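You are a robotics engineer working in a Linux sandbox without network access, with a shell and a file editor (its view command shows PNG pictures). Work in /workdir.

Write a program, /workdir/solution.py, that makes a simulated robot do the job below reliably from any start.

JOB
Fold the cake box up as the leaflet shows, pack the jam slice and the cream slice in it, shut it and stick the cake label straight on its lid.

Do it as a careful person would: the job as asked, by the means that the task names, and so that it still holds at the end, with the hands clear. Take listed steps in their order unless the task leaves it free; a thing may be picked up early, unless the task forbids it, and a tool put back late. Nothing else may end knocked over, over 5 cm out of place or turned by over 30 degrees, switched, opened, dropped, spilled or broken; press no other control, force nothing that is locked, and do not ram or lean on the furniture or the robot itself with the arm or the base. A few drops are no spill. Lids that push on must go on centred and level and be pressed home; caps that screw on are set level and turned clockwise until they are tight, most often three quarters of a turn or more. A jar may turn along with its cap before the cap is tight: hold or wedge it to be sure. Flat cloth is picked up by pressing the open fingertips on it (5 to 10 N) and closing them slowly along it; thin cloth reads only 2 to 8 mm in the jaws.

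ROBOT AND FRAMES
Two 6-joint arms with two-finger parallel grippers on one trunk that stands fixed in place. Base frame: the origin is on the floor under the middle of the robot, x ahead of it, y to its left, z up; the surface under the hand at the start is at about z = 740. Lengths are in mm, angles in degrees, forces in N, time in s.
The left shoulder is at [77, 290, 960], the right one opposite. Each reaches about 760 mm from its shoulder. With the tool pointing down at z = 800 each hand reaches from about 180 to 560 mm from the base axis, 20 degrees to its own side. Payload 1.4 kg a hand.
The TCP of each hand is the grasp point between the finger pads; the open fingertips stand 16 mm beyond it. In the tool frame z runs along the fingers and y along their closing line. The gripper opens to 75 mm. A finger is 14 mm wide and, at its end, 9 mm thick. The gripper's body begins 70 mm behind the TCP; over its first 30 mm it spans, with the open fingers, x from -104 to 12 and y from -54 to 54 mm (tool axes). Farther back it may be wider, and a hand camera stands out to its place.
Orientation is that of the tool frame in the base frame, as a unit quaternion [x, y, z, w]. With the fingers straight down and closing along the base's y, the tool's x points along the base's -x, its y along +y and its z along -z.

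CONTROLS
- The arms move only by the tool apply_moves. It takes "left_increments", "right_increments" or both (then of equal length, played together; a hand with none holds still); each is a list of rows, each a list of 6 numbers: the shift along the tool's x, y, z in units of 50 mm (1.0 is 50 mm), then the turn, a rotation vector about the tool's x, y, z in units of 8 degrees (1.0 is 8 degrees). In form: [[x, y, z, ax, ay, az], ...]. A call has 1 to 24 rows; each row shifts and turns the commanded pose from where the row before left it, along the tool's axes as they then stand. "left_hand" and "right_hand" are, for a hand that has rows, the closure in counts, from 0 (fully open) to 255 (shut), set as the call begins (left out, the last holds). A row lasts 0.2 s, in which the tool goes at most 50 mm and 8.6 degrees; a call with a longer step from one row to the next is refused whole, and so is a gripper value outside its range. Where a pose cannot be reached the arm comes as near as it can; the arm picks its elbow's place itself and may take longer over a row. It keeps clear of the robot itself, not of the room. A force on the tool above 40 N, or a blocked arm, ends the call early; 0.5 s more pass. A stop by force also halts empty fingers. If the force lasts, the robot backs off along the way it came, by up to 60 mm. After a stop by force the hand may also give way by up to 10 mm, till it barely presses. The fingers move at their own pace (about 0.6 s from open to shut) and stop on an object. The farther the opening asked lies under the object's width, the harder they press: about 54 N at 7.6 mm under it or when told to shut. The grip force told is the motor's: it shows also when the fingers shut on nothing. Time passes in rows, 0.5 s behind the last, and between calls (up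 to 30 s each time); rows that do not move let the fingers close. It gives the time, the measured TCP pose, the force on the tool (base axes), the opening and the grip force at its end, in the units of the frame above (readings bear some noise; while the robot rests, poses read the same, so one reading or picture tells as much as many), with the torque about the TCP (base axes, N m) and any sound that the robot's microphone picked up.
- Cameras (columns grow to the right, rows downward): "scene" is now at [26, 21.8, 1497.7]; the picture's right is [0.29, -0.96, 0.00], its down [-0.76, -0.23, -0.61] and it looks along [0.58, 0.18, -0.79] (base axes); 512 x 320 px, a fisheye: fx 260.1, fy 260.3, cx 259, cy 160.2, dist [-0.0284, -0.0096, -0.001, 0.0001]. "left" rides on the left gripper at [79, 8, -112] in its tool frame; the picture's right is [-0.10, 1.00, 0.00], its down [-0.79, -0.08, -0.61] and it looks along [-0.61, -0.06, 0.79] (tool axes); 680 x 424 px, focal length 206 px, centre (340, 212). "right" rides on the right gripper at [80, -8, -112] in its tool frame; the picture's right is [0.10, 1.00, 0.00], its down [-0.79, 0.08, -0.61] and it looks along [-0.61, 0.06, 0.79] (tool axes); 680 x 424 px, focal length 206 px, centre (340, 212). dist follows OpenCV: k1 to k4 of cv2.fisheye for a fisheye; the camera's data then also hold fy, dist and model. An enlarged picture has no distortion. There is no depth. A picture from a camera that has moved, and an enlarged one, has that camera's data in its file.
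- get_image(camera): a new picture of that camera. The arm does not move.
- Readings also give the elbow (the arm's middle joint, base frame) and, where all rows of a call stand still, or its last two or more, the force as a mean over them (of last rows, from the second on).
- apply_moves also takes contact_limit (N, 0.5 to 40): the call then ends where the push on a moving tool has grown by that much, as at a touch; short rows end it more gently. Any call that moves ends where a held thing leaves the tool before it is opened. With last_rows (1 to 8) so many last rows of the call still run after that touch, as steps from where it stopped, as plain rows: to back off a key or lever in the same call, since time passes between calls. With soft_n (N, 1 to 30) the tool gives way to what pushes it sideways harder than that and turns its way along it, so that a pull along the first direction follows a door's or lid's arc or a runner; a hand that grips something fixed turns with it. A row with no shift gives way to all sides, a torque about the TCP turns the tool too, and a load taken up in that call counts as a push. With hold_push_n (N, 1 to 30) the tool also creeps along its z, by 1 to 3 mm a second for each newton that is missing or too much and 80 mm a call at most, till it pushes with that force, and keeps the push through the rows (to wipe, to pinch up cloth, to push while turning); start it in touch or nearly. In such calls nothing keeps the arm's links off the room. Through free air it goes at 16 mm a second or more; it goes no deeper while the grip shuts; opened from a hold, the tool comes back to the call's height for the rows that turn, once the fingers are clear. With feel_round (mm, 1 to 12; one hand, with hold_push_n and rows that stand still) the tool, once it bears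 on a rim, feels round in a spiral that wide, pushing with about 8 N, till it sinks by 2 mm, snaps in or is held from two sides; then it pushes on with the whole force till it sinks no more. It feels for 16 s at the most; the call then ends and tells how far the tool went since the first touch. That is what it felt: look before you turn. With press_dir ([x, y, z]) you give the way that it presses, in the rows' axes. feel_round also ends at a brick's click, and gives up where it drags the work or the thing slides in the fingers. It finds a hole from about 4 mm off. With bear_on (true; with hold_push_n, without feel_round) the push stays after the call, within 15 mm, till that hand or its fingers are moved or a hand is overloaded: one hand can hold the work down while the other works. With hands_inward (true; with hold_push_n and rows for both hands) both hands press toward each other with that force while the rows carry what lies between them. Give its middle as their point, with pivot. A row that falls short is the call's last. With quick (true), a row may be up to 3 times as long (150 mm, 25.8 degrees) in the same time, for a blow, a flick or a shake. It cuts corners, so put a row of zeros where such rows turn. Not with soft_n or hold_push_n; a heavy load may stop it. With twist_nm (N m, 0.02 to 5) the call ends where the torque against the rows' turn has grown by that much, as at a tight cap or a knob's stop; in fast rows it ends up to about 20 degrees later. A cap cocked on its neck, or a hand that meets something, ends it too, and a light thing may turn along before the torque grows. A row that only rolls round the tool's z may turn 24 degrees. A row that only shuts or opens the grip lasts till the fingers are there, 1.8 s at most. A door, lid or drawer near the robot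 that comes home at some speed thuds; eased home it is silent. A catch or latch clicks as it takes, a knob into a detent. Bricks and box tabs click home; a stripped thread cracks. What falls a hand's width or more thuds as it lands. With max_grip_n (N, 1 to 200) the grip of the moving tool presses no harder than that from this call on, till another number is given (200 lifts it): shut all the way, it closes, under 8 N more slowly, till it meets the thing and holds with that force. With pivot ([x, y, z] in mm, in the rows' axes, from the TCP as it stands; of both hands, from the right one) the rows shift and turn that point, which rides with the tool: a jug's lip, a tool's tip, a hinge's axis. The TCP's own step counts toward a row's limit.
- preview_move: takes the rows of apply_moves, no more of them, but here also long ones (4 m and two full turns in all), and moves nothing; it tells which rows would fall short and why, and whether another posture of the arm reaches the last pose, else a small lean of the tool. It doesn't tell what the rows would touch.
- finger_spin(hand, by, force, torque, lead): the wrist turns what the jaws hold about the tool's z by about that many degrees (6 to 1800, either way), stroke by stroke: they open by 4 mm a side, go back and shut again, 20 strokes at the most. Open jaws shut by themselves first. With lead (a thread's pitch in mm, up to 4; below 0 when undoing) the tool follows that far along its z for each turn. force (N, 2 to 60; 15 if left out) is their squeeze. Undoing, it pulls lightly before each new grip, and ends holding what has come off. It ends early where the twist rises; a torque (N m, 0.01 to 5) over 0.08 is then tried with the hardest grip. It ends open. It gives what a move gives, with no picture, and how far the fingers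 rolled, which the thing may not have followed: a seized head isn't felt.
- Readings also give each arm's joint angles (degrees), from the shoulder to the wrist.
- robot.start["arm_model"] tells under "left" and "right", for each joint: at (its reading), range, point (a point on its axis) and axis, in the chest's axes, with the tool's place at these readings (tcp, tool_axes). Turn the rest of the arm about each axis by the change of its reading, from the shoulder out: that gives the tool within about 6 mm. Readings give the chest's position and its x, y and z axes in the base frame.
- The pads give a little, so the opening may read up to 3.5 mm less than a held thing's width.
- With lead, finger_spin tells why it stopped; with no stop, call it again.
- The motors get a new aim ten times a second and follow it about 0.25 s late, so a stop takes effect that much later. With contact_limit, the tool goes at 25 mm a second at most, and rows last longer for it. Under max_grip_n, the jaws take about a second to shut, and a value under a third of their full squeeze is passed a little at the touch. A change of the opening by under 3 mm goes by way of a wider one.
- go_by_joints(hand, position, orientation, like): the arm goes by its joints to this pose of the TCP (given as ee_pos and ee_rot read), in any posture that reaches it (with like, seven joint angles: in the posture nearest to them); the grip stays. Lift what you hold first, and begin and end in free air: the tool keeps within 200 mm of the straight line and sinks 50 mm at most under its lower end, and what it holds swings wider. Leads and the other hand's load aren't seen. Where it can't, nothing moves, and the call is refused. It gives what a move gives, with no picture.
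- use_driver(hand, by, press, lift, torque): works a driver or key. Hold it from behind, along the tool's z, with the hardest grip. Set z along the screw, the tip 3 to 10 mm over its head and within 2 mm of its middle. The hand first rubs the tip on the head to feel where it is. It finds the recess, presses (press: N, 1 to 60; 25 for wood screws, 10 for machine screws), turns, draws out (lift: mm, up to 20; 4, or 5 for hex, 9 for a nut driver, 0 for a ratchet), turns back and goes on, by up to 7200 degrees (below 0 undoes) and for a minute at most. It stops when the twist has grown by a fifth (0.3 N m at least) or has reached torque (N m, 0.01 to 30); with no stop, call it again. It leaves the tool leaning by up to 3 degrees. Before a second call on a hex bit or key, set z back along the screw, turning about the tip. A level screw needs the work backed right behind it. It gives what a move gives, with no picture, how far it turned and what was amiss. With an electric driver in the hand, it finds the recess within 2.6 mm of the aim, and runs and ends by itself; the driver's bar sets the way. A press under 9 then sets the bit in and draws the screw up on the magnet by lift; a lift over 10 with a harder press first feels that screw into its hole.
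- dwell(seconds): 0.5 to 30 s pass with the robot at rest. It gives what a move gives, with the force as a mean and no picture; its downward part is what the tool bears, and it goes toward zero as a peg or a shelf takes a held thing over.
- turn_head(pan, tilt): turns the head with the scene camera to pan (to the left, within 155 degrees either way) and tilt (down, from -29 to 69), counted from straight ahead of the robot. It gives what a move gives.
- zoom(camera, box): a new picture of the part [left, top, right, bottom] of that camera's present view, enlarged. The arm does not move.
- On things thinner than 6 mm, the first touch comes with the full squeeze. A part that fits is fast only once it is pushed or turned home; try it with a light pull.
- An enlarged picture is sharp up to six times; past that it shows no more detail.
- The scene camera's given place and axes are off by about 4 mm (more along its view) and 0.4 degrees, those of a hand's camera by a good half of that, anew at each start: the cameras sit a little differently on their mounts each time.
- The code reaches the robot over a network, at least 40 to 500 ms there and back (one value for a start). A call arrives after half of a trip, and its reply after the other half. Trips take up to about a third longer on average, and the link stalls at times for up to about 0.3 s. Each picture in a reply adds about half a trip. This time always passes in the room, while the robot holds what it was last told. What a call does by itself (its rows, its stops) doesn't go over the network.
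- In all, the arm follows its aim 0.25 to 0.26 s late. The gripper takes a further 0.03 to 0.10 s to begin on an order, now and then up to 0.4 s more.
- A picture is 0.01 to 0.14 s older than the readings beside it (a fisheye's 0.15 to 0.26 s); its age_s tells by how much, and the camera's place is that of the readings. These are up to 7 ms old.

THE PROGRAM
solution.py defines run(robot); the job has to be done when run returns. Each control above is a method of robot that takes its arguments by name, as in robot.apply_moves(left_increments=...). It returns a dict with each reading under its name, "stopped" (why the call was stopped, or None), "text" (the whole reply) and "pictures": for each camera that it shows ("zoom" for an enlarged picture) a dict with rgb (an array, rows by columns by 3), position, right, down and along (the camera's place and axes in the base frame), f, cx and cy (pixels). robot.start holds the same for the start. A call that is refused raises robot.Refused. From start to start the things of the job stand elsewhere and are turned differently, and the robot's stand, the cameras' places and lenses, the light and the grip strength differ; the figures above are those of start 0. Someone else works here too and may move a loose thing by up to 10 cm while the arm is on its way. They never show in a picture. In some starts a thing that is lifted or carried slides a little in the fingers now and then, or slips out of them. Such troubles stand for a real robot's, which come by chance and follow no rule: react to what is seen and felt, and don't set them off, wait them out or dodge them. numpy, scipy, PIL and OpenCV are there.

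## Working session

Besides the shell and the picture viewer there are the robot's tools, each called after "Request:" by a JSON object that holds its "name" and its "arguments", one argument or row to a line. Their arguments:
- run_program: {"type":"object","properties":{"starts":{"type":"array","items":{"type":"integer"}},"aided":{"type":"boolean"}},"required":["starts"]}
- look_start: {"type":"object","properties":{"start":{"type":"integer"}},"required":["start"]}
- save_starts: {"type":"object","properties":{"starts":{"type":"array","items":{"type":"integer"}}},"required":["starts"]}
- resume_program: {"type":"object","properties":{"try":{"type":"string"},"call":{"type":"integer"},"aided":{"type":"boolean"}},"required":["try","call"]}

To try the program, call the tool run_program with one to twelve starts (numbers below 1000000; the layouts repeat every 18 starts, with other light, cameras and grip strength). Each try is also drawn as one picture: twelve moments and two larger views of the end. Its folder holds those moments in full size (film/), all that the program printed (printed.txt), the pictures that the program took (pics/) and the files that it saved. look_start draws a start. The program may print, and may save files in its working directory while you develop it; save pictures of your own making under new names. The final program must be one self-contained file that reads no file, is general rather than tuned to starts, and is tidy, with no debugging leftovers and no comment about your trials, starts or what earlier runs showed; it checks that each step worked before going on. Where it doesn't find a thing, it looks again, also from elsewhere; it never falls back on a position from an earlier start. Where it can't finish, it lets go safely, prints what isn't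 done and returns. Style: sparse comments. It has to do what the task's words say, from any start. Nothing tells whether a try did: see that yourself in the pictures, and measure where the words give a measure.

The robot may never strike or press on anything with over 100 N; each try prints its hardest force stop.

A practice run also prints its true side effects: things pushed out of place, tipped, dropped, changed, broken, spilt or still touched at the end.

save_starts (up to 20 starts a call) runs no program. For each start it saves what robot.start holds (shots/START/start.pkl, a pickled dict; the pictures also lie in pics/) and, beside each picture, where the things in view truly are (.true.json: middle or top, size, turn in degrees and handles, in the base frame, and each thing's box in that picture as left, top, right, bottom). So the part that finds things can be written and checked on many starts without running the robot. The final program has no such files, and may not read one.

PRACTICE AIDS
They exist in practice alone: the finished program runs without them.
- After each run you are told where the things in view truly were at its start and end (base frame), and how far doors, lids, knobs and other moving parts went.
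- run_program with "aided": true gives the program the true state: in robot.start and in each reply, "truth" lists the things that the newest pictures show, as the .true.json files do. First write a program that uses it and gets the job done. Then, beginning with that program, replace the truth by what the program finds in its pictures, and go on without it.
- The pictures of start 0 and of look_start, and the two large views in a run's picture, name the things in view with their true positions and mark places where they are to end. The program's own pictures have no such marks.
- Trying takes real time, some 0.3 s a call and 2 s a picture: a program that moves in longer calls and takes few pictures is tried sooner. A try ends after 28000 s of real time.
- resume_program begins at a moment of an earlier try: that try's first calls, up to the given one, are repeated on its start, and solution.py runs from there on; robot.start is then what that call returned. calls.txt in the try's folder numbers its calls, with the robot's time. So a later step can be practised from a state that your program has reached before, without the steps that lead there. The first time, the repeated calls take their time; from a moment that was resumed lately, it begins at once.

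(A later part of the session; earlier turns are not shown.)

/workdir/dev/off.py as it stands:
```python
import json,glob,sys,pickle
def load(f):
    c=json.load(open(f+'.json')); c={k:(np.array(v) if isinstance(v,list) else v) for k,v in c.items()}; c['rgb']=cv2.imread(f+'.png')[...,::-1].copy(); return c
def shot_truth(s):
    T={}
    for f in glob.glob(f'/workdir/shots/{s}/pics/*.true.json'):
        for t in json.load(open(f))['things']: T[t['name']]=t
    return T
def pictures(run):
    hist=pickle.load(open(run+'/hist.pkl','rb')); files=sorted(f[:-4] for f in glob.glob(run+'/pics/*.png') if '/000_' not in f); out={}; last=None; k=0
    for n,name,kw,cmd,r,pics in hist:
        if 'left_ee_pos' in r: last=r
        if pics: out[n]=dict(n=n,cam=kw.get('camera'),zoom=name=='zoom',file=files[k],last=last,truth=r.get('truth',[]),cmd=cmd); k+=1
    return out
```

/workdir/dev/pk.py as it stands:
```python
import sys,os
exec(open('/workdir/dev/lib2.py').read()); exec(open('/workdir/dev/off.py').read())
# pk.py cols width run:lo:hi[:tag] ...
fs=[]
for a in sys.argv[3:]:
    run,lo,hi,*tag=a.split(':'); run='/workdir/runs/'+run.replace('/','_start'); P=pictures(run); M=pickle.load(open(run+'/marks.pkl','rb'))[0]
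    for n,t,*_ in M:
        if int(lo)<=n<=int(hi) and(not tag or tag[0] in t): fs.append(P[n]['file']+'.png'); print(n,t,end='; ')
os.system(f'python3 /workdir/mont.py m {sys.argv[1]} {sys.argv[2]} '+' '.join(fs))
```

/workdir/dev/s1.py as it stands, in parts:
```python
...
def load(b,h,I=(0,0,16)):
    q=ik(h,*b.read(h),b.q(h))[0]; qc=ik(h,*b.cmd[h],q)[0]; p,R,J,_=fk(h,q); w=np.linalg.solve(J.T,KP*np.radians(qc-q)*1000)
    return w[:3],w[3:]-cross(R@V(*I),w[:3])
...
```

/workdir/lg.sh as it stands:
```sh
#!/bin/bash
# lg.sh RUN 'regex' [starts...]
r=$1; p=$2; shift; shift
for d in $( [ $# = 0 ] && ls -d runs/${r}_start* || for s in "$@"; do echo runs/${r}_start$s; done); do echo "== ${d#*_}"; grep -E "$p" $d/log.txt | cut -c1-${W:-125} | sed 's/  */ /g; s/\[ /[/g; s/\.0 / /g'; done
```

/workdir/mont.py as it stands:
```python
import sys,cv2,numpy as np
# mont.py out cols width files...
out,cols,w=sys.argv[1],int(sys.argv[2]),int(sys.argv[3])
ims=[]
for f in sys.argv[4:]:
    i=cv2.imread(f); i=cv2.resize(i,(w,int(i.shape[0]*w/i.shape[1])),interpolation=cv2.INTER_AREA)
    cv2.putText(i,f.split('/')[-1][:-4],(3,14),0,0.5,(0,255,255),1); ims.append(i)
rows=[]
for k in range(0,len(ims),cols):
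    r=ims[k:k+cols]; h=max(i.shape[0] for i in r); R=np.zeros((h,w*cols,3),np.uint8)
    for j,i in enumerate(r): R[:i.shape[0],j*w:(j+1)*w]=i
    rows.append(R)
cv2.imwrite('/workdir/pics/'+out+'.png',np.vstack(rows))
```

Request:
{"name": "run_program", "arguments": {
  "starts": [1,2,4,6,9,16],
  "aided": true
}}

```text
start 1: the program ran to its end; ended at 479 s after 323 calls; force stops 0; side effects: bx box front is still touched; picture: runs/082_start1/film.png
truly, at the start (base frame, mm): cake box middle [476.0, -134.0, 741.0], turned -90.0 degrees; jam slice middle [411.0, 244.0, 753.0], turned 110.0 degrees; cake box inside top [480.0, -134.0, 742.0], turned -90.0 degrees; cream slice middle [523.0, 289.0, 753.0], turned -120.0 degrees; cake label middle [497.0, -486.0, 815.0], turned -68.0 degrees; cake box front wall middle [404.0, -134.0, 741.0], turned to 0.0 degrees (shut 90.0, open 0.0); cake box right front ear middle [406.0, -237.0, 741.0], turned to -0.0 degrees (shut 90.0, open 0.0); cake box left front ear middle [405.0, -31.0, 741.0], turned to -0.0 degrees (shut 90.0, open 0.0); cake box right outer wall middle [477.0, -246.0, 741.0], turned to -0.0 degrees (shut 90.0, open 0.0); cake box right wall top middle [477.0, -274.0, 741.0], turned to -0.0 degrees (shut 90.0, open 0.0); cake box left outer wall middle [475.0, -22.0, 741.0], turned to -0.0 degrees (shut 90.0, open 0.0); cake box right inner wall middle [477.0, -302.0, 741.0], turned to -0.0 degrees (shut 90.0, open 0.0); cake box left wall top middle [475.0, 6.0, 741.0], turned to -0.0 degrees (shut 90.0, open 0.0); cake box left inner wall middle [474.0, 34.0, 741.0], turned to -0.0 degrees (shut 90.0, open 0.0); cake box back wall middle [548.0, -133.0, 741.0],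 turned to -0.0 degrees (shut 90.0, open 0.0); cake box right back ear middle [547.0, -236.0, 741.0], turned to 0.0 degrees (shut 90.0, open 0.0)
truly, at the end (base frame, mm): cake box middle [389.0, -15.0, 741.0], turned -88.0 degrees; jam slice middle [399.0, 329.0, 753.0], turned 180.0 degrees; cake box inside top [393.0, -15.0, 742.0], turned -88.0 degrees; cream slice middle [523.0, 289.0, 753.0], turned -120.0 degrees; cake box right inner wall middle [392.0, -96.0, 768.0], turned to 90.7 degrees (shut 90.0, open 0.0); cake box right wall top middle [392.0, -99.0, 793.0], turned to 88.5 degrees (shut 90.0, open 0.0); cake box right outer wall middle [392.0, -101.0, 767.0], turned to 89.5 degrees (shut 90.0, open 0.0); cake box front wall middle [343.0, -17.0, 767.0], turned to 89.4 degrees (shut 90.0, open 0.0); cake box left front ear middle [360.0, 67.0, 765.0], turned to 91.5 degrees (shut 90.0, open 0.0); cake box left inner wall middle [384.0, 126.0, 771.0], turned to 8.2 degrees (shut 90.0, open 0.0); cake box back wall middle [434.0, -14.0, 767.0], turned to 91.4 degrees (shut 90.0, open 0.0); cake box left wall top middle [384.0, 123.0, 744.0], turned to 74.7 degrees (shut 90.0, open 0.0); cake box left outer wall middle [385.0, 97.0, 741.0], turned to 0.5 degrees (shut 90.0, open 0.0); cake box left back ear middle [430.0, 89.0, 765.0], turned to 3.9 degrees (shut 90.0, open 0.0); cake box right lid wing middle [468.0, -87.0, 831.0], turned to 98.9 degrees (shut 90.0, open 0.0); cake box left lid wing middle [463.0, 61.0, 831.0], turned to 100.2 degrees (shut 90.0, open 0.0)
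truly, parts that move: cake box front wall turns from 90 (shut) to 0 (open) degrees: 0 at the start, 0 to 151.2 on the way, 89.4 at the end; cake box right front ear turns from 90 (shut) to 0 (open) degrees: -0 at the start, -30 to 172 on the way, 89.4 at the end; cake box left front ear turns from 90 (shut) to 0 (open) degrees: -0 at the start, -30 to 172 on the way, 91.5 at the end; cake box right outer wall turns from 90 (shut) to 0 (open) degrees: -0 at the start, -0.6 to 90.1 on the way, 89.5 at the end; cake box right wall top turns from 90 (shut) to 0 (open) degrees: -0 at the start, -0 to 142.8 on the way, 88.5 at the end; cake box left outer wall turns from 90 (shut) to 0 (open) degrees: -0 at the start, -0.1 to 7.2 on the way, 0.5 at the end; cake box right inner wall turns from 90 (shut) to 0 (open) degrees: -0 at the start, -0 to 106.2 on the way, 90.7 at the end; cake box left wall top turns from 90 (shut) to 0 (open) degrees: -0 at the start, -0.3 to 139.7 on the way, 74.7 at the end
323 RuntimeError('lbe=3.901') main:681 rest:684 tray:688 need:529

start 2: the program ran to its end; ended at 513 s after 328 calls; force stops 0; side effects: bx box front is still touched; picture: runs/082_start2/film.png
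truly, at the start (base frame, mm): cake box middle [313.0, -47.0, 741.0], turned -83.0 degrees; jam slice middle [420.0, 278.0, 753.0], turned -59.0 degrees; cake box inside top [317.0, -47.0, 742.0], turned -83.0 degrees; cream slice middle [436.0, 150.0, 753.0], turned 60.0 degrees; cake label middle [436.0, -386.0, 815.0], turned -119.0 degrees; cake box left inner wall middle [293.0, 120.0, 741.0], turned to -0.0 degrees (shut 90.0, open 0.0); cake box left wall top middle [297.0, 92.0, 741.0], turned to -0.0 degrees (shut 90.0, open 0.0); cake box left outer wall middle [300.0, 64.0, 741.0], turned to -0.0 degrees (shut 90.0, open 0.0); cake box left back ear middle [371.0, 64.0, 741.0], turned to 0.0 degrees (shut 90.0, open 0.0); cake box left front ear middle [231.0, 47.0, 741.0], turned to -0.0 degrees (shut 90.0, open 0.0); cake box right outer wall middle [327.0, -158.0, 741.0], turned to -0.0 degrees (shut 90.0, open 0.0); cake box left lid wing middle [445.0, 66.0, 741.0], turned to 0.0 degrees (shut 90.0, open 0.0); cake box right front ear middle [256.0, -158.0, 741.0], turned to -0.0 degrees (shut 90.0, open 0.0); cake box right wall top middle [330.0, -186.0, 741.0], turned to -0.0 degrees (shut 90.0, open 0.0); cake box right back ear middle [395.0, -141.0, 741.0], turned to 0.0 degrees (shut 90.0, open 0.0); cake box front wall middle [242.0, -56.0, 741.0], turned to 0.0 degrees (shut 90.0, open 0.0)
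truly, at the end (base frame, mm): cake box middle [390.0, -15.0, 741.0], turned -89.0 degrees; jam slice middle [398.0, 328.0, 753.0], turned 0.0 degrees; cake box inside top [394.0, -15.0, 742.0], turned -89.0 degrees; cream slice middle [507.0, 328.0, 753.0], turned -180.0 degrees; cake box front wall middle [343.0, -16.0, 767.0], turned to 88.1 degrees (shut 90.0, open 0.0); cake box right inner wall middle [391.0, -96.0, 768.0], turned to 86.7 degrees (shut 90.0, open 0.0); cake box right wall top middle [391.0, -99.0, 793.0], turned to 92.5 degrees (shut 90.0, open 0.0); cake box right outer wall middle [391.0, -101.0, 767.0], turned to 89.5 degrees (shut 90.0, open 0.0); cake box left front ear middle [361.0, 67.0, 766.0], turned to 90.8 degrees (shut 90.0, open 0.0); cake box left inner wall middle [387.0, 129.0, 771.0], turned to 4.1 degrees (shut 90.0, open 0.0); cake box left wall top middle [387.0, 123.0, 744.0], turned to 74.5 degrees (shut 90.0, open 0.0); cake box left outer wall middle [388.0, 97.0, 741.0], turned to 0.7 degrees (shut 90.0, open 0.0); cake box back wall middle [435.0, -14.0, 767.0], turned to 90.8 degrees (shut 90.0, open 0.0); cake box left back ear middle [418.0, 81.0, 765.0], turned to 51.5 degrees (shut 90.0, open 0.0); cake box right lid wing middle [470.0, -88.0, 829.0], turned to 100.2 degrees (shut 90.0, open 0.0); cake box left lid wing middle [467.0, 60.0, 829.0], turned to 100.2 degrees (shut 90.0, open 0.0)
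truly, parts that move: cake box left inner wall turns from 90 (shut) to 0 (open) degrees: -0 at the start, -0 to 16.9 on the way, 4.1 at the end; cake box left wall top turns from 90 (shut) to 0 (open) degrees: -0 at the start, -0 to 144.4 on the way, 74.5 at the end; cake box left outer wall turns from 90 (shut) to 0 (open) degrees: -0 at the start, -0.1 to 1.1 on the way, 0.7 at the end; cake box left back ear turns from 90 (shut) to 0 (open) degrees: 0 at the start, -37.8 to 98.2 on the way, 51.5 at the end; cake box left front ear turns from 90 (shut) to 0 (open) degrees: -0 at the start, -61.1 to 172 on the way, 90.8 at the end; cake box right outer wall turns from 90 (shut) to 0 (open) degrees: -0 at the start, -0.1 to 90.4 on the way, 89.5 at the end; cake box left lid wing turns from 90 (shut) to 0 (open) degrees: 0 at the start, 0 to 172 on the way, 100.2 at the end; cake box right front ear turns from 90 (shut) to 0 (open) degrees: -0 at the start, -61.1 to 172 on the way, 89.4 at the end
328 RuntimeError('lbe=51.501') main:681 rest:684 tray:688 need:529

start 4: the program ran to its end; ended at 415 s after 263 calls; force stops 1, the hardest at 40 N; side effects: bx box is still touched; bx box front is still touched; bx box right inner is still touched; picture: runs/082_start4/film.png
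truly, at the start (base frame, mm): cake box middle [460.0, 22.0, 741.0], turned -63.0 degrees; jam slice middle [529.0, 290.0, 753.0], turned -35.0 degrees; cake box inside top [464.0, 23.0, 742.0], turned -63.0 degrees; cream slice middle [421.0, 293.0, 753.0], turned 67.0 degrees; cake label middle [502.0, -325.0, 815.0], turned -66.0 degrees; cake box left inner wall middle [385.0, 172.0, 741.0], turned to -0.0 degrees (shut 90.0, open 0.0); cake box left wall top middle [397.0, 147.0, 741.0], turned to -0.0 degrees (shut 90.0, open 0.0); cake box left outer wall middle [410.0, 122.0, 741.0], turned to -0.0 degrees (shut 90.0, open 0.0); cake box front wall middle [396.0, -10.0, 741.0], turned to 0.0 degrees (shut 90.0, open 0.0); cake box right front ear middle [443.0, -102.0, 741.0], turned to -0.0 degrees (shut 90.0, open 0.0); cake box left front ear middle [351.0, 82.0, 741.0], turned to -0.0 degrees (shut 90.0, open 0.0); cake box left back ear middle [477.0, 145.0, 741.0], turned to 0.0 degrees (shut 90.0, open 0.0); cake box right outer wall middle [510.0, -78.0, 741.0], turned to -0.0 degrees (shut 90.0, open 0.0); cake box left lid wing middle [545.0, 172.0, 741.0], turned to 0.0 degrees (shut 90.0, open 0.0); cake box right wall top middle [523.0, -104.0, 741.0], turned to -0.0 degrees (shut 90.0, open 0.0); cake box right inner wall middle [535.0, -129.0, 741.0], turned to -0.0 degrees (shut 90.0, open 0.0)
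truly, at the end (base frame, mm): cake box middle [388.0, 50.0, 742.0], turned -89.0 degrees; jam slice middle [529.0, 290.0, 753.0], turned -35.0 degrees; cake box inside top [392.0, 50.0, 743.0], turned -89.0 degrees; cream slice middle [378.0, 390.0, 753.0], turned -180.0 degrees; cake label middle [502.0, -325.0, 815.0], turned -66.0 degrees; cake box right front ear middle [361.0, -34.0, 767.0], turned to 89.1 degrees (shut 90.0, open 0.0); cake box right inner wall middle [389.0, -18.0, 774.0], turned to 71.0 degrees (shut 90.0, open 0.0); cake box right outer wall middle [389.0, -37.0, 768.0], turned to 87.6 degrees (shut 90.0, open 0.0); cake box right wall top middle [390.0, -35.0, 794.0], turned to 76.1 degrees (shut 90.0, open 0.0); cake box left front ear middle [330.0, 150.0, 765.0], turned to -26.8 degrees (shut 90.0, open 0.0); cake box right back ear middle [430.0, -33.0, 772.0], turned to 88.2 degrees (shut 90.0, open 0.0); cake box front wall middle [340.0, 50.0, 767.0], turned to 86.1 degrees (shut 90.0, open 0.0); cake box left outer wall middle [386.0, 162.0, 741.0], turned to 0.2 degrees (shut 90.0, open 0.0); cake box left inner wall middle [386.0, 195.0, 771.0], turned to 1.0 degrees (shut 90.0, open 0.0); cake box left wall top middle [386.0, 189.0, 744.0], turned to 76.2 degrees (shut 90.0, open 0.0); cake box back wall middle [447.0, 51.0, 764.0], turned to 61.5 degrees (shut 90.0, open 0.0)
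truly, parts that move: cake box left inner wall turns from 90 (shut) to 0 (open) degrees: -0 at the start, -1.4 to 15 on the way, 1 at the end; cake box left wall top turns from 90 (shut) to 0 (open) degrees: -0 at the start, -0 to 149.3 on the way, 76.2 at the end; cake box left outer wall turns from 90 (shut) to 0 (open) degrees: -0 at the start, -0.1 to 0.9 on the way, 0.2 at the end; cake box front wall turns from 90 (shut) to 0 (open) degrees: 0 at the start, 0 to 154.2 on the way, 86.1 at the end; cake box right front ear turns from 90 (shut) to 0 (open) degrees: -0 at the start, -41.6 to 172 on the way, 89.1 at the end; cake box left front ear turns from 90 (shut) to 0 (open) degrees: -0 at the start, -41.6 to 0.1 on the way, -26.8 at the end; cake box left back ear turns from 90 (shut) to 0 (open) degrees: 0 at the start, -33.7 to 0.3 on the way, -7.7 at the end; cake box right outer wall turns from 90 (shut) to 0 (open) degrees: -0 at the start, -0.4 to 87.6 on the way, 87.6 at the end
263 RuntimeError('cut short') main:681 rest:684 tray:687 side:504

start 6: the program ran to its end; ended at 539 s after 333 calls; force stops 0; side effects: bx box front is still touched; picture: runs/082_start6/film.png
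truly, at the start (base frame, mm): cake box middle [459.0, -125.0, 741.0], turned -57.0 degrees; jam slice middle [643.0, 74.0, 755.0], turned -158.0 degrees; cake box inside top [462.0, -123.0, 742.0], turned -57.0 degrees; cream slice middle [425.0, 264.0, 753.0], turned 128.0 degrees; cake label middle [480.0, -500.0, 815.0], turned -75.0 degrees; cake box front wall middle [399.0, -164.0, 741.0], turned to -0.0 degrees (shut 90.0, open 0.0); cake box right front ear middle [456.0, -250.0, 741.0], turned to -0.0 degrees (shut 90.0, open 0.0); cake box left front ear middle [344.0, -76.0, 741.0], turned to -0.0 degrees (shut 90.0, open 0.0); cake box left inner wall middle [368.0, 16.0, 741.0], turned to 0.0 degrees (shut 90.0, open 0.0); cake box left wall top middle [383.0, -7.0, 741.0], turned to 0.0 degrees (shut 90.0, open 0.0); cake box right outer wall middle [520.0, -219.0, 741.0], turned to -0.0 degrees (shut 90.0, open 0.0); cake box left outer wall middle [398.0, -31.0, 741.0], turned to 0.0 degrees (shut 90.0, open 0.0); cake box right wall top middle [535.0, -243.0, 741.0], turned to -0.0 degrees (shut 90.0, open 0.0); cake box right inner wall middle [550.0, -266.0, 741.0], turned to -0.0 degrees (shut 90.0, open 0.0); cake box back wall middle [520.0, -86.0, 741.0], turned to -0.0 degrees (shut 90.0, open 0.0); cake box left back ear middle [462.0, 0.0, 741.0], turned to 0.0 degrees (shut 90.0, open 0.0)
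truly, at the end (base frame, mm): cake box middle [422.0, -24.0, 741.0], turned -88.0 degrees; jam slice middle [503.0, 331.0, 753.0], turned -180.0 degrees; cake box inside top [426.0, -24.0, 742.0], turned -88.0 degrees; cream slice middle [399.0, 328.0, 753.0], turned -179.0 degrees; cake label middle [480.0, -500.0, 815.0], turned -75.0 degrees; cake box right inner wall middle [424.0, -105.0, 768.0], turned to 90.6 degrees (shut 90.0, open 0.0); cake box right wall top middle [424.0, -108.0, 793.0], turned to 88.6 degrees (shut 90.0, open 0.0); cake box front wall middle [375.0, -25.0, 767.0], turned to 87.8 degrees (shut 90.0, open 0.0); cake box right outer wall middle [424.0, -110.0, 767.0], turned to 89.5 degrees (shut 90.0, open 0.0); cake box left front ear middle [393.0, 58.0, 766.0], turned to 90.2 degrees (shut 90.0, open 0.0); cake box left inner wall middle [418.0, 119.0, 771.0], turned to 0.9 degrees (shut 90.0, open 0.0); cake box left wall top middle [418.0, 114.0, 744.0], turned to 78.1 degrees (shut 90.0, open 0.0); cake box left outer wall middle [419.0, 88.0, 741.0], turned to 0.5 degrees (shut 90.0, open 0.0); cake box back wall middle [468.0, -23.0, 767.0], turned to 91.1 degrees (shut 90.0, open 0.0); cake box left back ear middle [450.0, 72.0, 765.0], turned to 51.4 degrees (shut 90.0, open 0.0); cake box right lid wing middle [504.0, -96.0, 829.0], turned to 100.5 degrees (shut 90.0, open 0.0)
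truly, parts that move: cake box front wall turns from 90 (shut) to 0 (open) degrees: -0 at the start, -0 to 154.4 on the way, 87.8 at the end; cake box right front ear turns from 90 (shut) to 0 (open) degrees: -0 at the start, -42.2 to 172 on the way, 89.4 at the end; cake box left front ear turns from 90 (shut) to 0 (open) degrees: -0 at the start, -42.2 to 172 on the way, 90.2 at the end; cake box left inner wall turns from 90 (shut) to 0 (open) degrees: 0 at the start, -4.7 to 14.9 on the way, 0.9 at the end; cake box left wall top turns from 90 (shut) to 0 (open) degrees: 0 at the start, 0 to 154.3 on the way, 78.1 at the end; cake box right outer wall turns from 90 (shut) to 0 (open) degrees: -0 at the start, -0.6 to 90.5 on the way, 89.5 at the end; cake box left outer wall turns from 90 (shut) to 0 (open) degrees: 0 at the start, -0.1 to 1 on the way, 0.5 at the end; cake box right wall top turns from 90 (shut) to 0 (open) degrees: -0 at the start, -0 to 146.5 on the way, 88.6 at the end
333 RuntimeError('lbe=51.400999999999996') main:681 rest:684 tray:688 need:529

start 9: the program ran to its end; ended at 489 s after 332 calls; force stops 0; side effects: bx box front is still touched; picture: runs/082_start9/film.png
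truly, at the start (base frame, mm): cake box middle [426.0, -101.0, 741.0], turned -87.0 degrees; jam slice middle [325.0, 173.0, 753.0], turned 31.0 degrees; cake box inside top [430.0, -101.0, 742.0], turned -87.0 degrees; cream slice middle [491.0, 178.0, 753.0], turned 36.0 degrees; cake label middle [411.0, -347.0, 815.0], turned -123.0 degrees; cake box right front ear middle [361.0, -208.0, 741.0], turned to -0.0 degrees (shut 90.0, open 0.0); cake box front wall middle [354.0, -105.0, 741.0], turned to 0.0 degrees (shut 90.0, open 0.0); cake box right outer wall middle [432.0, -213.0, 741.0], turned to 0.0 degrees (shut 90.0, open 0.0); cake box right wall top middle [433.0, -241.0, 741.0], turned to -0.0 degrees (shut 90.0, open 0.0); cake box left inner wall middle [417.0, 67.0, 741.0], turned to -0.0 degrees (shut 90.0, open 0.0); cake box right inner wall middle [435.0, -269.0, 741.0], turned to -0.0 degrees (shut 90.0, open 0.0); cake box left front ear middle [350.0, -2.0, 741.0], turned to -0.0 degrees (shut 90.0, open 0.0); cake box left wall top middle [419.0, 39.0, 741.0], turned to -0.0 degrees (shut 90.0, open 0.0); cake box right back ear middle [502.0, -200.0, 741.0], turned to 0.0 degrees (shut 90.0, open 0.0); cake box left outer wall middle [420.0, 11.0, 741.0], turned to 0.0 degrees (shut 90.0, open 0.0); cake box back wall middle [498.0, -97.0, 741.0], turned to -0.0 degrees (shut 90.0, open 0.0)
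truly, at the end (base frame, mm): cake box middle [384.0, -8.0, 741.0], turned -87.0 degrees; jam slice middle [400.0, 345.0, 753.0], turned 0.0 degrees; cake box inside top [388.0, -8.0, 742.0], turned -87.0 degrees; cream slice middle [496.0, 299.0, 753.0], turned 0.0 degrees; cake label middle [411.0, -347.0, 815.0], turned -123.0 degrees; cake box front wall middle [337.0, -11.0, 767.0], turned to 87.8 degrees (shut 90.0, open 0.0); cake box right wall top middle [388.0, -92.0, 793.0], turned to 89.5 degrees (shut 90.0, open 0.0); cake box right inner wall middle [388.0, -89.0, 768.0], turned to 89.7 degrees (shut 90.0, open 0.0); cake box right outer wall middle [389.0, -94.0, 768.0], turned to 89.4 degrees (shut 90.0, open 0.0); cake box left front ear middle [352.0, 73.0, 766.0], turned to 90.3 degrees (shut 90.0, open 0.0); cake box right back ear middle [416.0, -90.0, 767.0], turned to 89.3 degrees (shut 90.0, open 0.0); cake box left inner wall middle [375.0, 136.0, 771.0], turned to 3.3 degrees (shut 90.0, open 0.0); cake box left wall top middle [376.0, 130.0, 744.0], turned to 74.0 degrees (shut 90.0, open 0.0); cake box left outer wall middle [377.0, 103.0, 742.0], turned to 0.6 degrees (shut 90.0, open 0.0); cake box back wall middle [431.0, -6.0, 768.0], turned to 87.0 degrees (shut 90.0, open 0.0); cake box left back ear middle [410.0, 88.0, 767.0], turned to 53.9 degrees (shut 90.0, open 0.0)
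truly, parts that move: cake box right front ear turns from 90 (shut) to 0 (open) degrees: -0 at the start, -50.4 to 172 on the way, 89.3 at the end; cake box front wall turns from 90 (shut) to 0 (open) degrees: 0 at the start, 0 to 156.6 on the way, 87.8 at the end; cake box right outer wall turns from 90 (shut) to 0 (open) degrees: 0 at the start, -0.5 to 90.4 on the way, 89.4 at the end; cake box right wall top turns from 90 (shut) to 0 (open) degrees: -0 at the start, -0 to 148.3 on the way, 89.5 at the end; cake box left inner wall turns from 90 (shut) to 0 (open) degrees: -0 at the start, -0 to 16 on the way, 3.3 at the end; cake box right inner wall turns from 90 (shut) to 0 (open) degrees: -0 at the start, -0.3 to 106.4 on the way, 89.7 at the end; cake box left front ear turns from 90 (shut) to 0 (open) degrees: -0 at the start, -50.4 to 172 on the way, 90.3 at the end; cake box left wall top turns from 90 (shut) to 0 (open) degrees: -0 at the start, -0 to 146.2 on the way, 74 at the end
332 RuntimeError('lbe=53.900999999999996') main:681 rest:684 tray:688 need:529

start 16: the program ran to its end; ended at 638 s after 320 calls; force stops 0; side effects: bx box front is still touched; picture: runs/082_start16/film.png
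truly, at the start (base frame, mm): cake box middle [403.0, 99.0, 741.0], turned -80.0 degrees; jam slice middle [377.0, 354.0, 753.0], turned 61.0 degrees; cake box inside top [407.0, 100.0, 742.0], turned -80.0 degrees; cream slice middle [541.0, 383.0, 753.0], turned 16.0 degrees; cake label middle [378.0, -337.0, 815.0], turned -83.0 degrees; cake box right front ear middle [353.0, -15.0, 741.0], turned to -0.0 degrees (shut 90.0, open 0.0); cake box front wall middle [333.0, 86.0, 741.0], turned to 0.0 degrees (shut 90.0, open 0.0); cake box right wall top middle [428.0, -39.0, 741.0], turned to -0.0 degrees (shut 90.0, open 0.0); cake box right outer wall middle [423.0, -11.0, 741.0], turned to -0.0 degrees (shut 90.0, open 0.0); cake box right inner wall middle [433.0, -66.0, 741.0], turned to -0.0 degrees (shut 90.0, open 0.0); cake box left inner wall middle [373.0, 264.0, 741.0], turned to -0.0 degrees (shut 90.0, open 0.0); cake box left front ear middle [316.0, 188.0, 741.0], turned to -0.0 degrees (shut 90.0, open 0.0); cake box left wall top middle [378.0, 237.0, 741.0], turned to -0.0 degrees (shut 90.0, open 0.0); cake box left outer wall middle [383.0, 209.0, 741.0], turned to -0.0 degrees (shut 90.0, open 0.0); cake box left back ear middle [454.0, 213.0, 741.0], turned to 0.0 degrees (shut 90.0, open 0.0); cake box right back ear middle [491.0, 10.0, 741.0], turned to 0.0 degrees (shut 90.0, open 0.0)
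truly, at the end (base frame, mm): cake box middle [412.0, 5.0, 741.0], turned -87.0 degrees; jam slice middle [380.0, 464.0, 753.0], turned 1.0 degrees; cake box inside top [416.0, 5.0, 742.0], turned -87.0 degrees; cream slice middle [541.0, 383.0, 753.0], turned 16.0 degrees; cake label middle [378.0, -337.0, 815.0], turned -83.0 degrees; cake box right inner wall middle [415.0, -76.0, 767.0], turned to 82.5 degrees (shut 90.0, open 0.0); cake box right wall top middle [416.0, -78.0, 793.0], turned to 96.7 degrees (shut 90.0, open 0.0); cake box right outer wall middle [416.0, -81.0, 767.0], turned to 89.5 degrees (shut 90.0, open 0.0); cake box front wall middle [365.0, 3.0, 767.0], turned to 88.0 degrees (shut 90.0, open 0.0); cake box left front ear middle [381.0, 87.0, 766.0], turned to 91.2 degrees (shut 90.0, open 0.0); cake box left inner wall middle [405.0, 147.0, 771.0], turned to 7.1 degrees (shut 90.0, open 0.0); cake box left wall top middle [405.0, 143.0, 744.0], turned to 76.9 degrees (shut 90.0, open 0.0); cake box left outer wall middle [406.0, 117.0, 741.0], turned to 0.1 degrees (shut 90.0, open 0.0); cake box back wall middle [457.0, 7.0, 767.0], turned to 91.1 degrees (shut 90.0, open 0.0); cake box left back ear middle [437.0, 102.0, 765.0], turned to 52.4 degrees (shut 90.0, open 0.0); cake box right lid wing middle [494.0, -65.0, 829.0], turned to 101.7 degrees (shut 90.0, open 0.0)
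truly, parts that move: cake box right front ear turns from 90 (shut) to 0 (open) degrees: -0 at the start, -39.8 to 172 on the way, 89.4 at the end; cake box front wall turns from 90 (shut) to 0 (open) degrees: 0 at the start, 0 to 153.6 on the way, 88 at the end; cake box right wall top turns from 90 (shut) to 0 (open) degrees: -0 at the start, -0 to 145.2 on the way, 96.7 at the end; cake box right outer wall turns from 90 (shut) to 0 (open) degrees: -0 at the start, -0.5 to 89.5 on the way, 89.5 at the end; cake box right inner wall turns from 90 (shut) to 0 (open) degrees: -0 at the start, -0 to 93.1 on the way, 82.5 at the end; cake box left inner wall turns from 90 (shut) to 0 (open) degrees: -0 at the start, -0 to 21.2 on the way, 7.1 at the end; cake box left front ear turns from 90 (shut) to 0 (open) degrees: -0 at the start, -39.8 to 172 on the way, 91.2 at the end; cake box left wall top turns from 90 (shut) to 0 (open) degrees: -0 at the start, -0 to 143.9 on the way, 76.9 at the end
320 RuntimeError('lbe=52.400999999999996') main:681 rest:684 tray:688 need:529
```

```bash
cd /workdir; W=112 ./lg.sh 082 'lbe=.*(llw|l=)|eased|click' | grep -v "ear held" | cut -c1-100; W=150 ./lg.sh 082 'row=|stopped' 4 | tail -6; W=112 ./lg.sh 082 'rwt.*riw' 16 | tail -9
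```

```text
== start1
282 421 upright fw=82 bw=67? lbe=-11 llw=117 | 384 -9 -85 1 [-120 36 18] [1 -2 -8]
283 423 eased fw=82 bw=67? lbe=-12 llw=122 | 384 -9 -86 2 [-118 40 19] [1 4 -3]
 [287] ['heard: click']
308 457 at bw=86? lbe=-13 llw=104 l=-64? | 394 -14 -88 [-109 81 25] [0 -1 -1]
309 461 90 bw=86? lbe=-4 llw=100 l=-64? | 389 -13 -86 3 [-114 55 40] [6 -4 -3]
310 463 170 bw=86? lbe=-6 llw=146 l=-64? | 390 -15 -88 [-91 69 38] [9 2 -8]
313 466 ear bw=86? lbe=4 llw=100 l=-64? | 387 -14 -87 [-120 5 76] [-1 0 2]
== start16
279 559 upright fw=86 bw=71? lbe=-11 llw=108 | 396 17 -86 1 [-119 38 19] [1 -2 -8]
280 561 eased fw=86 bw=71? lbe=-12 llw=113 | 396 16 -87 2 [-117 42 19] [1 5 -3]
 [281] ['heard: click']
305 607 at bw=86? lbe=-18 llw=108 l=-67? | 407 10 -86 [-105 84 25] [0 -4 -1]
306 611 90 bw=86? lbe=90 llw=108? l=-67? | 406 10 -85 3 [-94 23 23] [3 2 0]
307 614 170 bw=86? lbe=96 llw=108? l=-67? | 415 2 -90 [-82 39 17] [12 9 -5]
310 619 ear bw=86? lbe=52 llw=108? l=-67? | 412 4 -88 [-120 4 76] [-2 -1 2]
== start2
287 451 upright fw=86 bw=68? lbe=-11 llw=111 | 373 -4 -85 1 [-120 39 18] [1 -3 -7]
288 453 eased fw=86 bw=68? lbe=-12 llw=114 | 374 -5 -87 1 [-118 46 18] [2 5 -2]
 [289] ['heard: click']
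313 489 at bw=86? lbe=-14 llw=102 l=-66? | 384 -10 -87 [-109 80 25] [3 11 -1]
314 492 90 bw=86? lbe=91 llw=102? l=-66? | 384 -10 -87 3 [-94 22 22] [5 2 0]
315 495 170 bw=86? lbe=98 llw=102? l=-66? | 393 -18 -92 [-80 39 17] [7 5 -5]
318 498 ear bw=86? lbe=52 llw=102? l=-66? | 391 -16 -90 [-121 4 76] [0 -1 1]
== start4
== start6
291 474 upright fw=85 bw=70? lbe=-9 llw=104 | 396 -9 -87 [-120 40 20] [2 -2 -8]
292 476 eased fw=85 bw=70? lbe=-11 llw=107 | 399 -10 -89 [-116 48 20] [1 2 -3]
 [297] ['heard: click']
318 514 at bw=87? lbe=-16 llw=108 l=-67? | 415 -16 -87 [-103 85 28] [-4 -21 -2]
319 518 90 bw=87? lbe=90 llw=108? l=-67? | 415 -16 -87 [-93 24 23] [5 3 0]
320 520 170 bw=87? lbe=97 llw=108? l=-67? | 424 -26 -91 [-79 42 21] [11 9 -6]
323 524 ear bw=87? lbe=51 llw=108? l=-67? | 423 -25 -89 [-120 7 76] [-2 -4 1]
== start9
290 430 upright fw=87 bw=69? lbe=-14 llw=104 | 366 7 -86 6 [-117 52 28] [1 -10 -11]
291 431 eased fw=86 bw=69? lbe=-12 llw=113 | 364 7 -86 1 [-117 45 21] [2 6 -3]
 [296] ['heard: click']
317 466 at bw=87? lbe=-16 llw=105 l=-63? | 379 -2 -85 [-106 83 24] [-1 -6 0]
318 470 90 bw=87? lbe=92 llw=105? l=-63? | 379 -2 -85 [-92 25 24] [3 1 -1]
319 472 170 bw=87? lbe=104 llw=105? l=-63? | 387 -10 -89 [-79 41 20] [9 6 -7]
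322 475 ear bw=87? lbe=54 llw=105? l=-63? | 385 -9 -88 [-119 6 77] [-1 -2 1]
259 404 free fw=87 bw=58? rfe=91 rbe=90 row=23 rwt=75 riw=2 | 386 51 -89 [145 -4 11] [1 -1 -2]
260 408 75 fw=87 bw=59 rfe=91 rbe=90 row=87 rwt=75 riw=2 | 386 51 -89 1 [89 1 44] [-4 3 0]
261 410 tilt fw=87 bw=59 rfe=91 rbe=90 row=84 rwt=75 riw=2 | 386 51 -89 1 [92 -5 40] [0 0 -2]
 [263] ['stopped in row 16 (right hand): the force on the tool passed its limit at 40 N (the readings are from after the stop); the commanded pose is
 side(b,'right',True); let_go(b,'left'); where(b,*HANDS); b.angles(); need(b,row=(83,97),riw=(78,105))
 if r['stopped'] or 'out of reach' in r['text']: raise RuntimeError('cut short')
262 525 tilt fw=88 bw=70 rfe=91 rbe=92 row=84 rwt=74 riw=3 | 399 14 -89 1 [93 -3 41] [-1 0 1]
264 531 down fw=87 bw=72 rfe=91 rbe=89 row=88 rwt=73 riw=73 | 400 14 -89 [89 -5 3] [-4 3 -8]
265 533 28 fw=87 bw=72 rfe=91 rbe=91 row=89 rwt=76 riw=79 | 400 14 -89 [85 -4 4] [0 -1 -3]
267 536 18 fw=87 bw=71 rfe=89 rbe=89 row=89 rwt=77 riw=92 | 401 15 -89 [86 -2 5] [1 -3 -3]
280 561 18 fw=86 bw=71? rfe=89 rbe=89 row=89 rwt=88 riw=80 | 396 16 -87 2 [85 -3 7] [0 -1 -4]
281 563 11 fw=86 bw=71? rfe=89 rbe=89 row=89 rwt=89 riw=91 | 395 17 -87 [87 -7 4] [3 -3 -3]
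283 566 pinch fw=86 bw=71? rfe=89 rbe=89 row=90 rwt=90 riw=90 | 394 16 -88 [84 -6 9] [2 -2 2]
284 572 slide fw=86 bw=71? rfe=89 rbe=89 row=90 rwt=97 riw=84 | 394 16 -88 [84 -8 3] [1 0 -13]
288 576 side fw=86? bw=71? rfe=89 rbe=89 row=90 rwt=97 riw=83 | 398 14 -85 [122 -7 84] [-1 2 3]
```

```bash
cd /workdir; python3 - <<'E'
import pickle
H=pickle.load(open('runs/082_start4/hist.pkl','rb'))
for n,name,kw,cmd,r,p in H[-2:]:
    print(n,len(kw.get('right_increments',[])),r['text'][:900])
E
python3 dev/pk.py 3 460 082/4:250:263 082/2:309:319 ; ls runs/082_start4/film | tail -3
```

```text
262 2 clock: 411.0
left_ee_pos: [337.8, 110.2, 780.7]
left_ee_rot: [0.674, 0.655, -0.227, 0.255]
left_force: [-0.9, -0.6, 9.3]
left_moment: [0.12, -0.14, 0.04]
left_finger_gap: 1.5
left_gripper_force: 31.3
left_joint angles: [23.3, 21.3, 0.0, 134.8, 3.7, 54.7, -61.9]
left_elbow: [168.2, 255.2, 1206.7]
right_ee_pos: [375.6, -28.7, 813.0]
right_ee_rot: [0.055, 0.903, 0.378, 0.197]
right_force: [1.1, 0.1, 0.9]
right_moment: [-0.03, 0.03, -0.05]
right_finger_gap: 40.0
right_gripper_force: 0.1
right_joint angles: [27.5, 26.3, 0.0, 134.8, -27.0, 66.3, 44.7]
right_elbow: [179.7, -239.7, 1195.7]
right joints allow a turn about the tool's z of: [70.0, -170.0]
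chest position: [-0.1, 0.1, 960.0]
chest axes: [[1.0, 0.0, 0.0001], [0.0, 1.0, 0.0], [-0.0001, 0.0, 1.0]]
head pan, tilt: [0.0, 61.9]
263 16 clock: 414.7
left_ee_pos: [339.2, 107.6, 782.7]
left_ee_rot: [0.675, 0.652, -0.228, 0.261]
left_force: [1.2, 0.0, -0.5]
left_moment: [0.02, -0.02, -0.03]
left_finger_gap: 1.5
left_gripper_force: 31.0
left_joint angles: [23.4, 21.2, 0.0, 134.8, 3.2, 54.3, -61.8]
left_elbow: [166.6, 254.4, 1207.1]
right_ee_pos: [372.1, -10.9, 765.4]
right_ee_rot: [-0.017, 0.979, 0.008, 0.202]
right_force: [-2.3, -2.1, 0.4]
right_moment: [0.02, -0.03, 0.02]
right_finger_gap: 39.4
right_gripper_force: 0.4
right_joint angles: [45.0, 39.2, 0.0, 103.6, 19.4, 105.3, 40.6]
right_elbow: [192.6, -170.1, 1165.0]
right joints allow a turn about the tool's z of: [70.0, -40.0]
chest position: [-0.0, 0.1, 960.0]
chest axes: [[1.0, 0.0, 0.0], [0.0, 1.0, 0.0], [0.0, 0.0, 1.0]]
head pan, tilt: [0.0, 61.9]
stops so far: 1, the hardest at 40 N
stopped in row 16 (right hand): the force on the tool passed its limit at 40 N (th
250 peek right side; 258 peek right side; 309 ear; 312 peek left ear; 318 peek left ear; 319 ear; 09_295s.png
10_347s.png
11_415s.png
```

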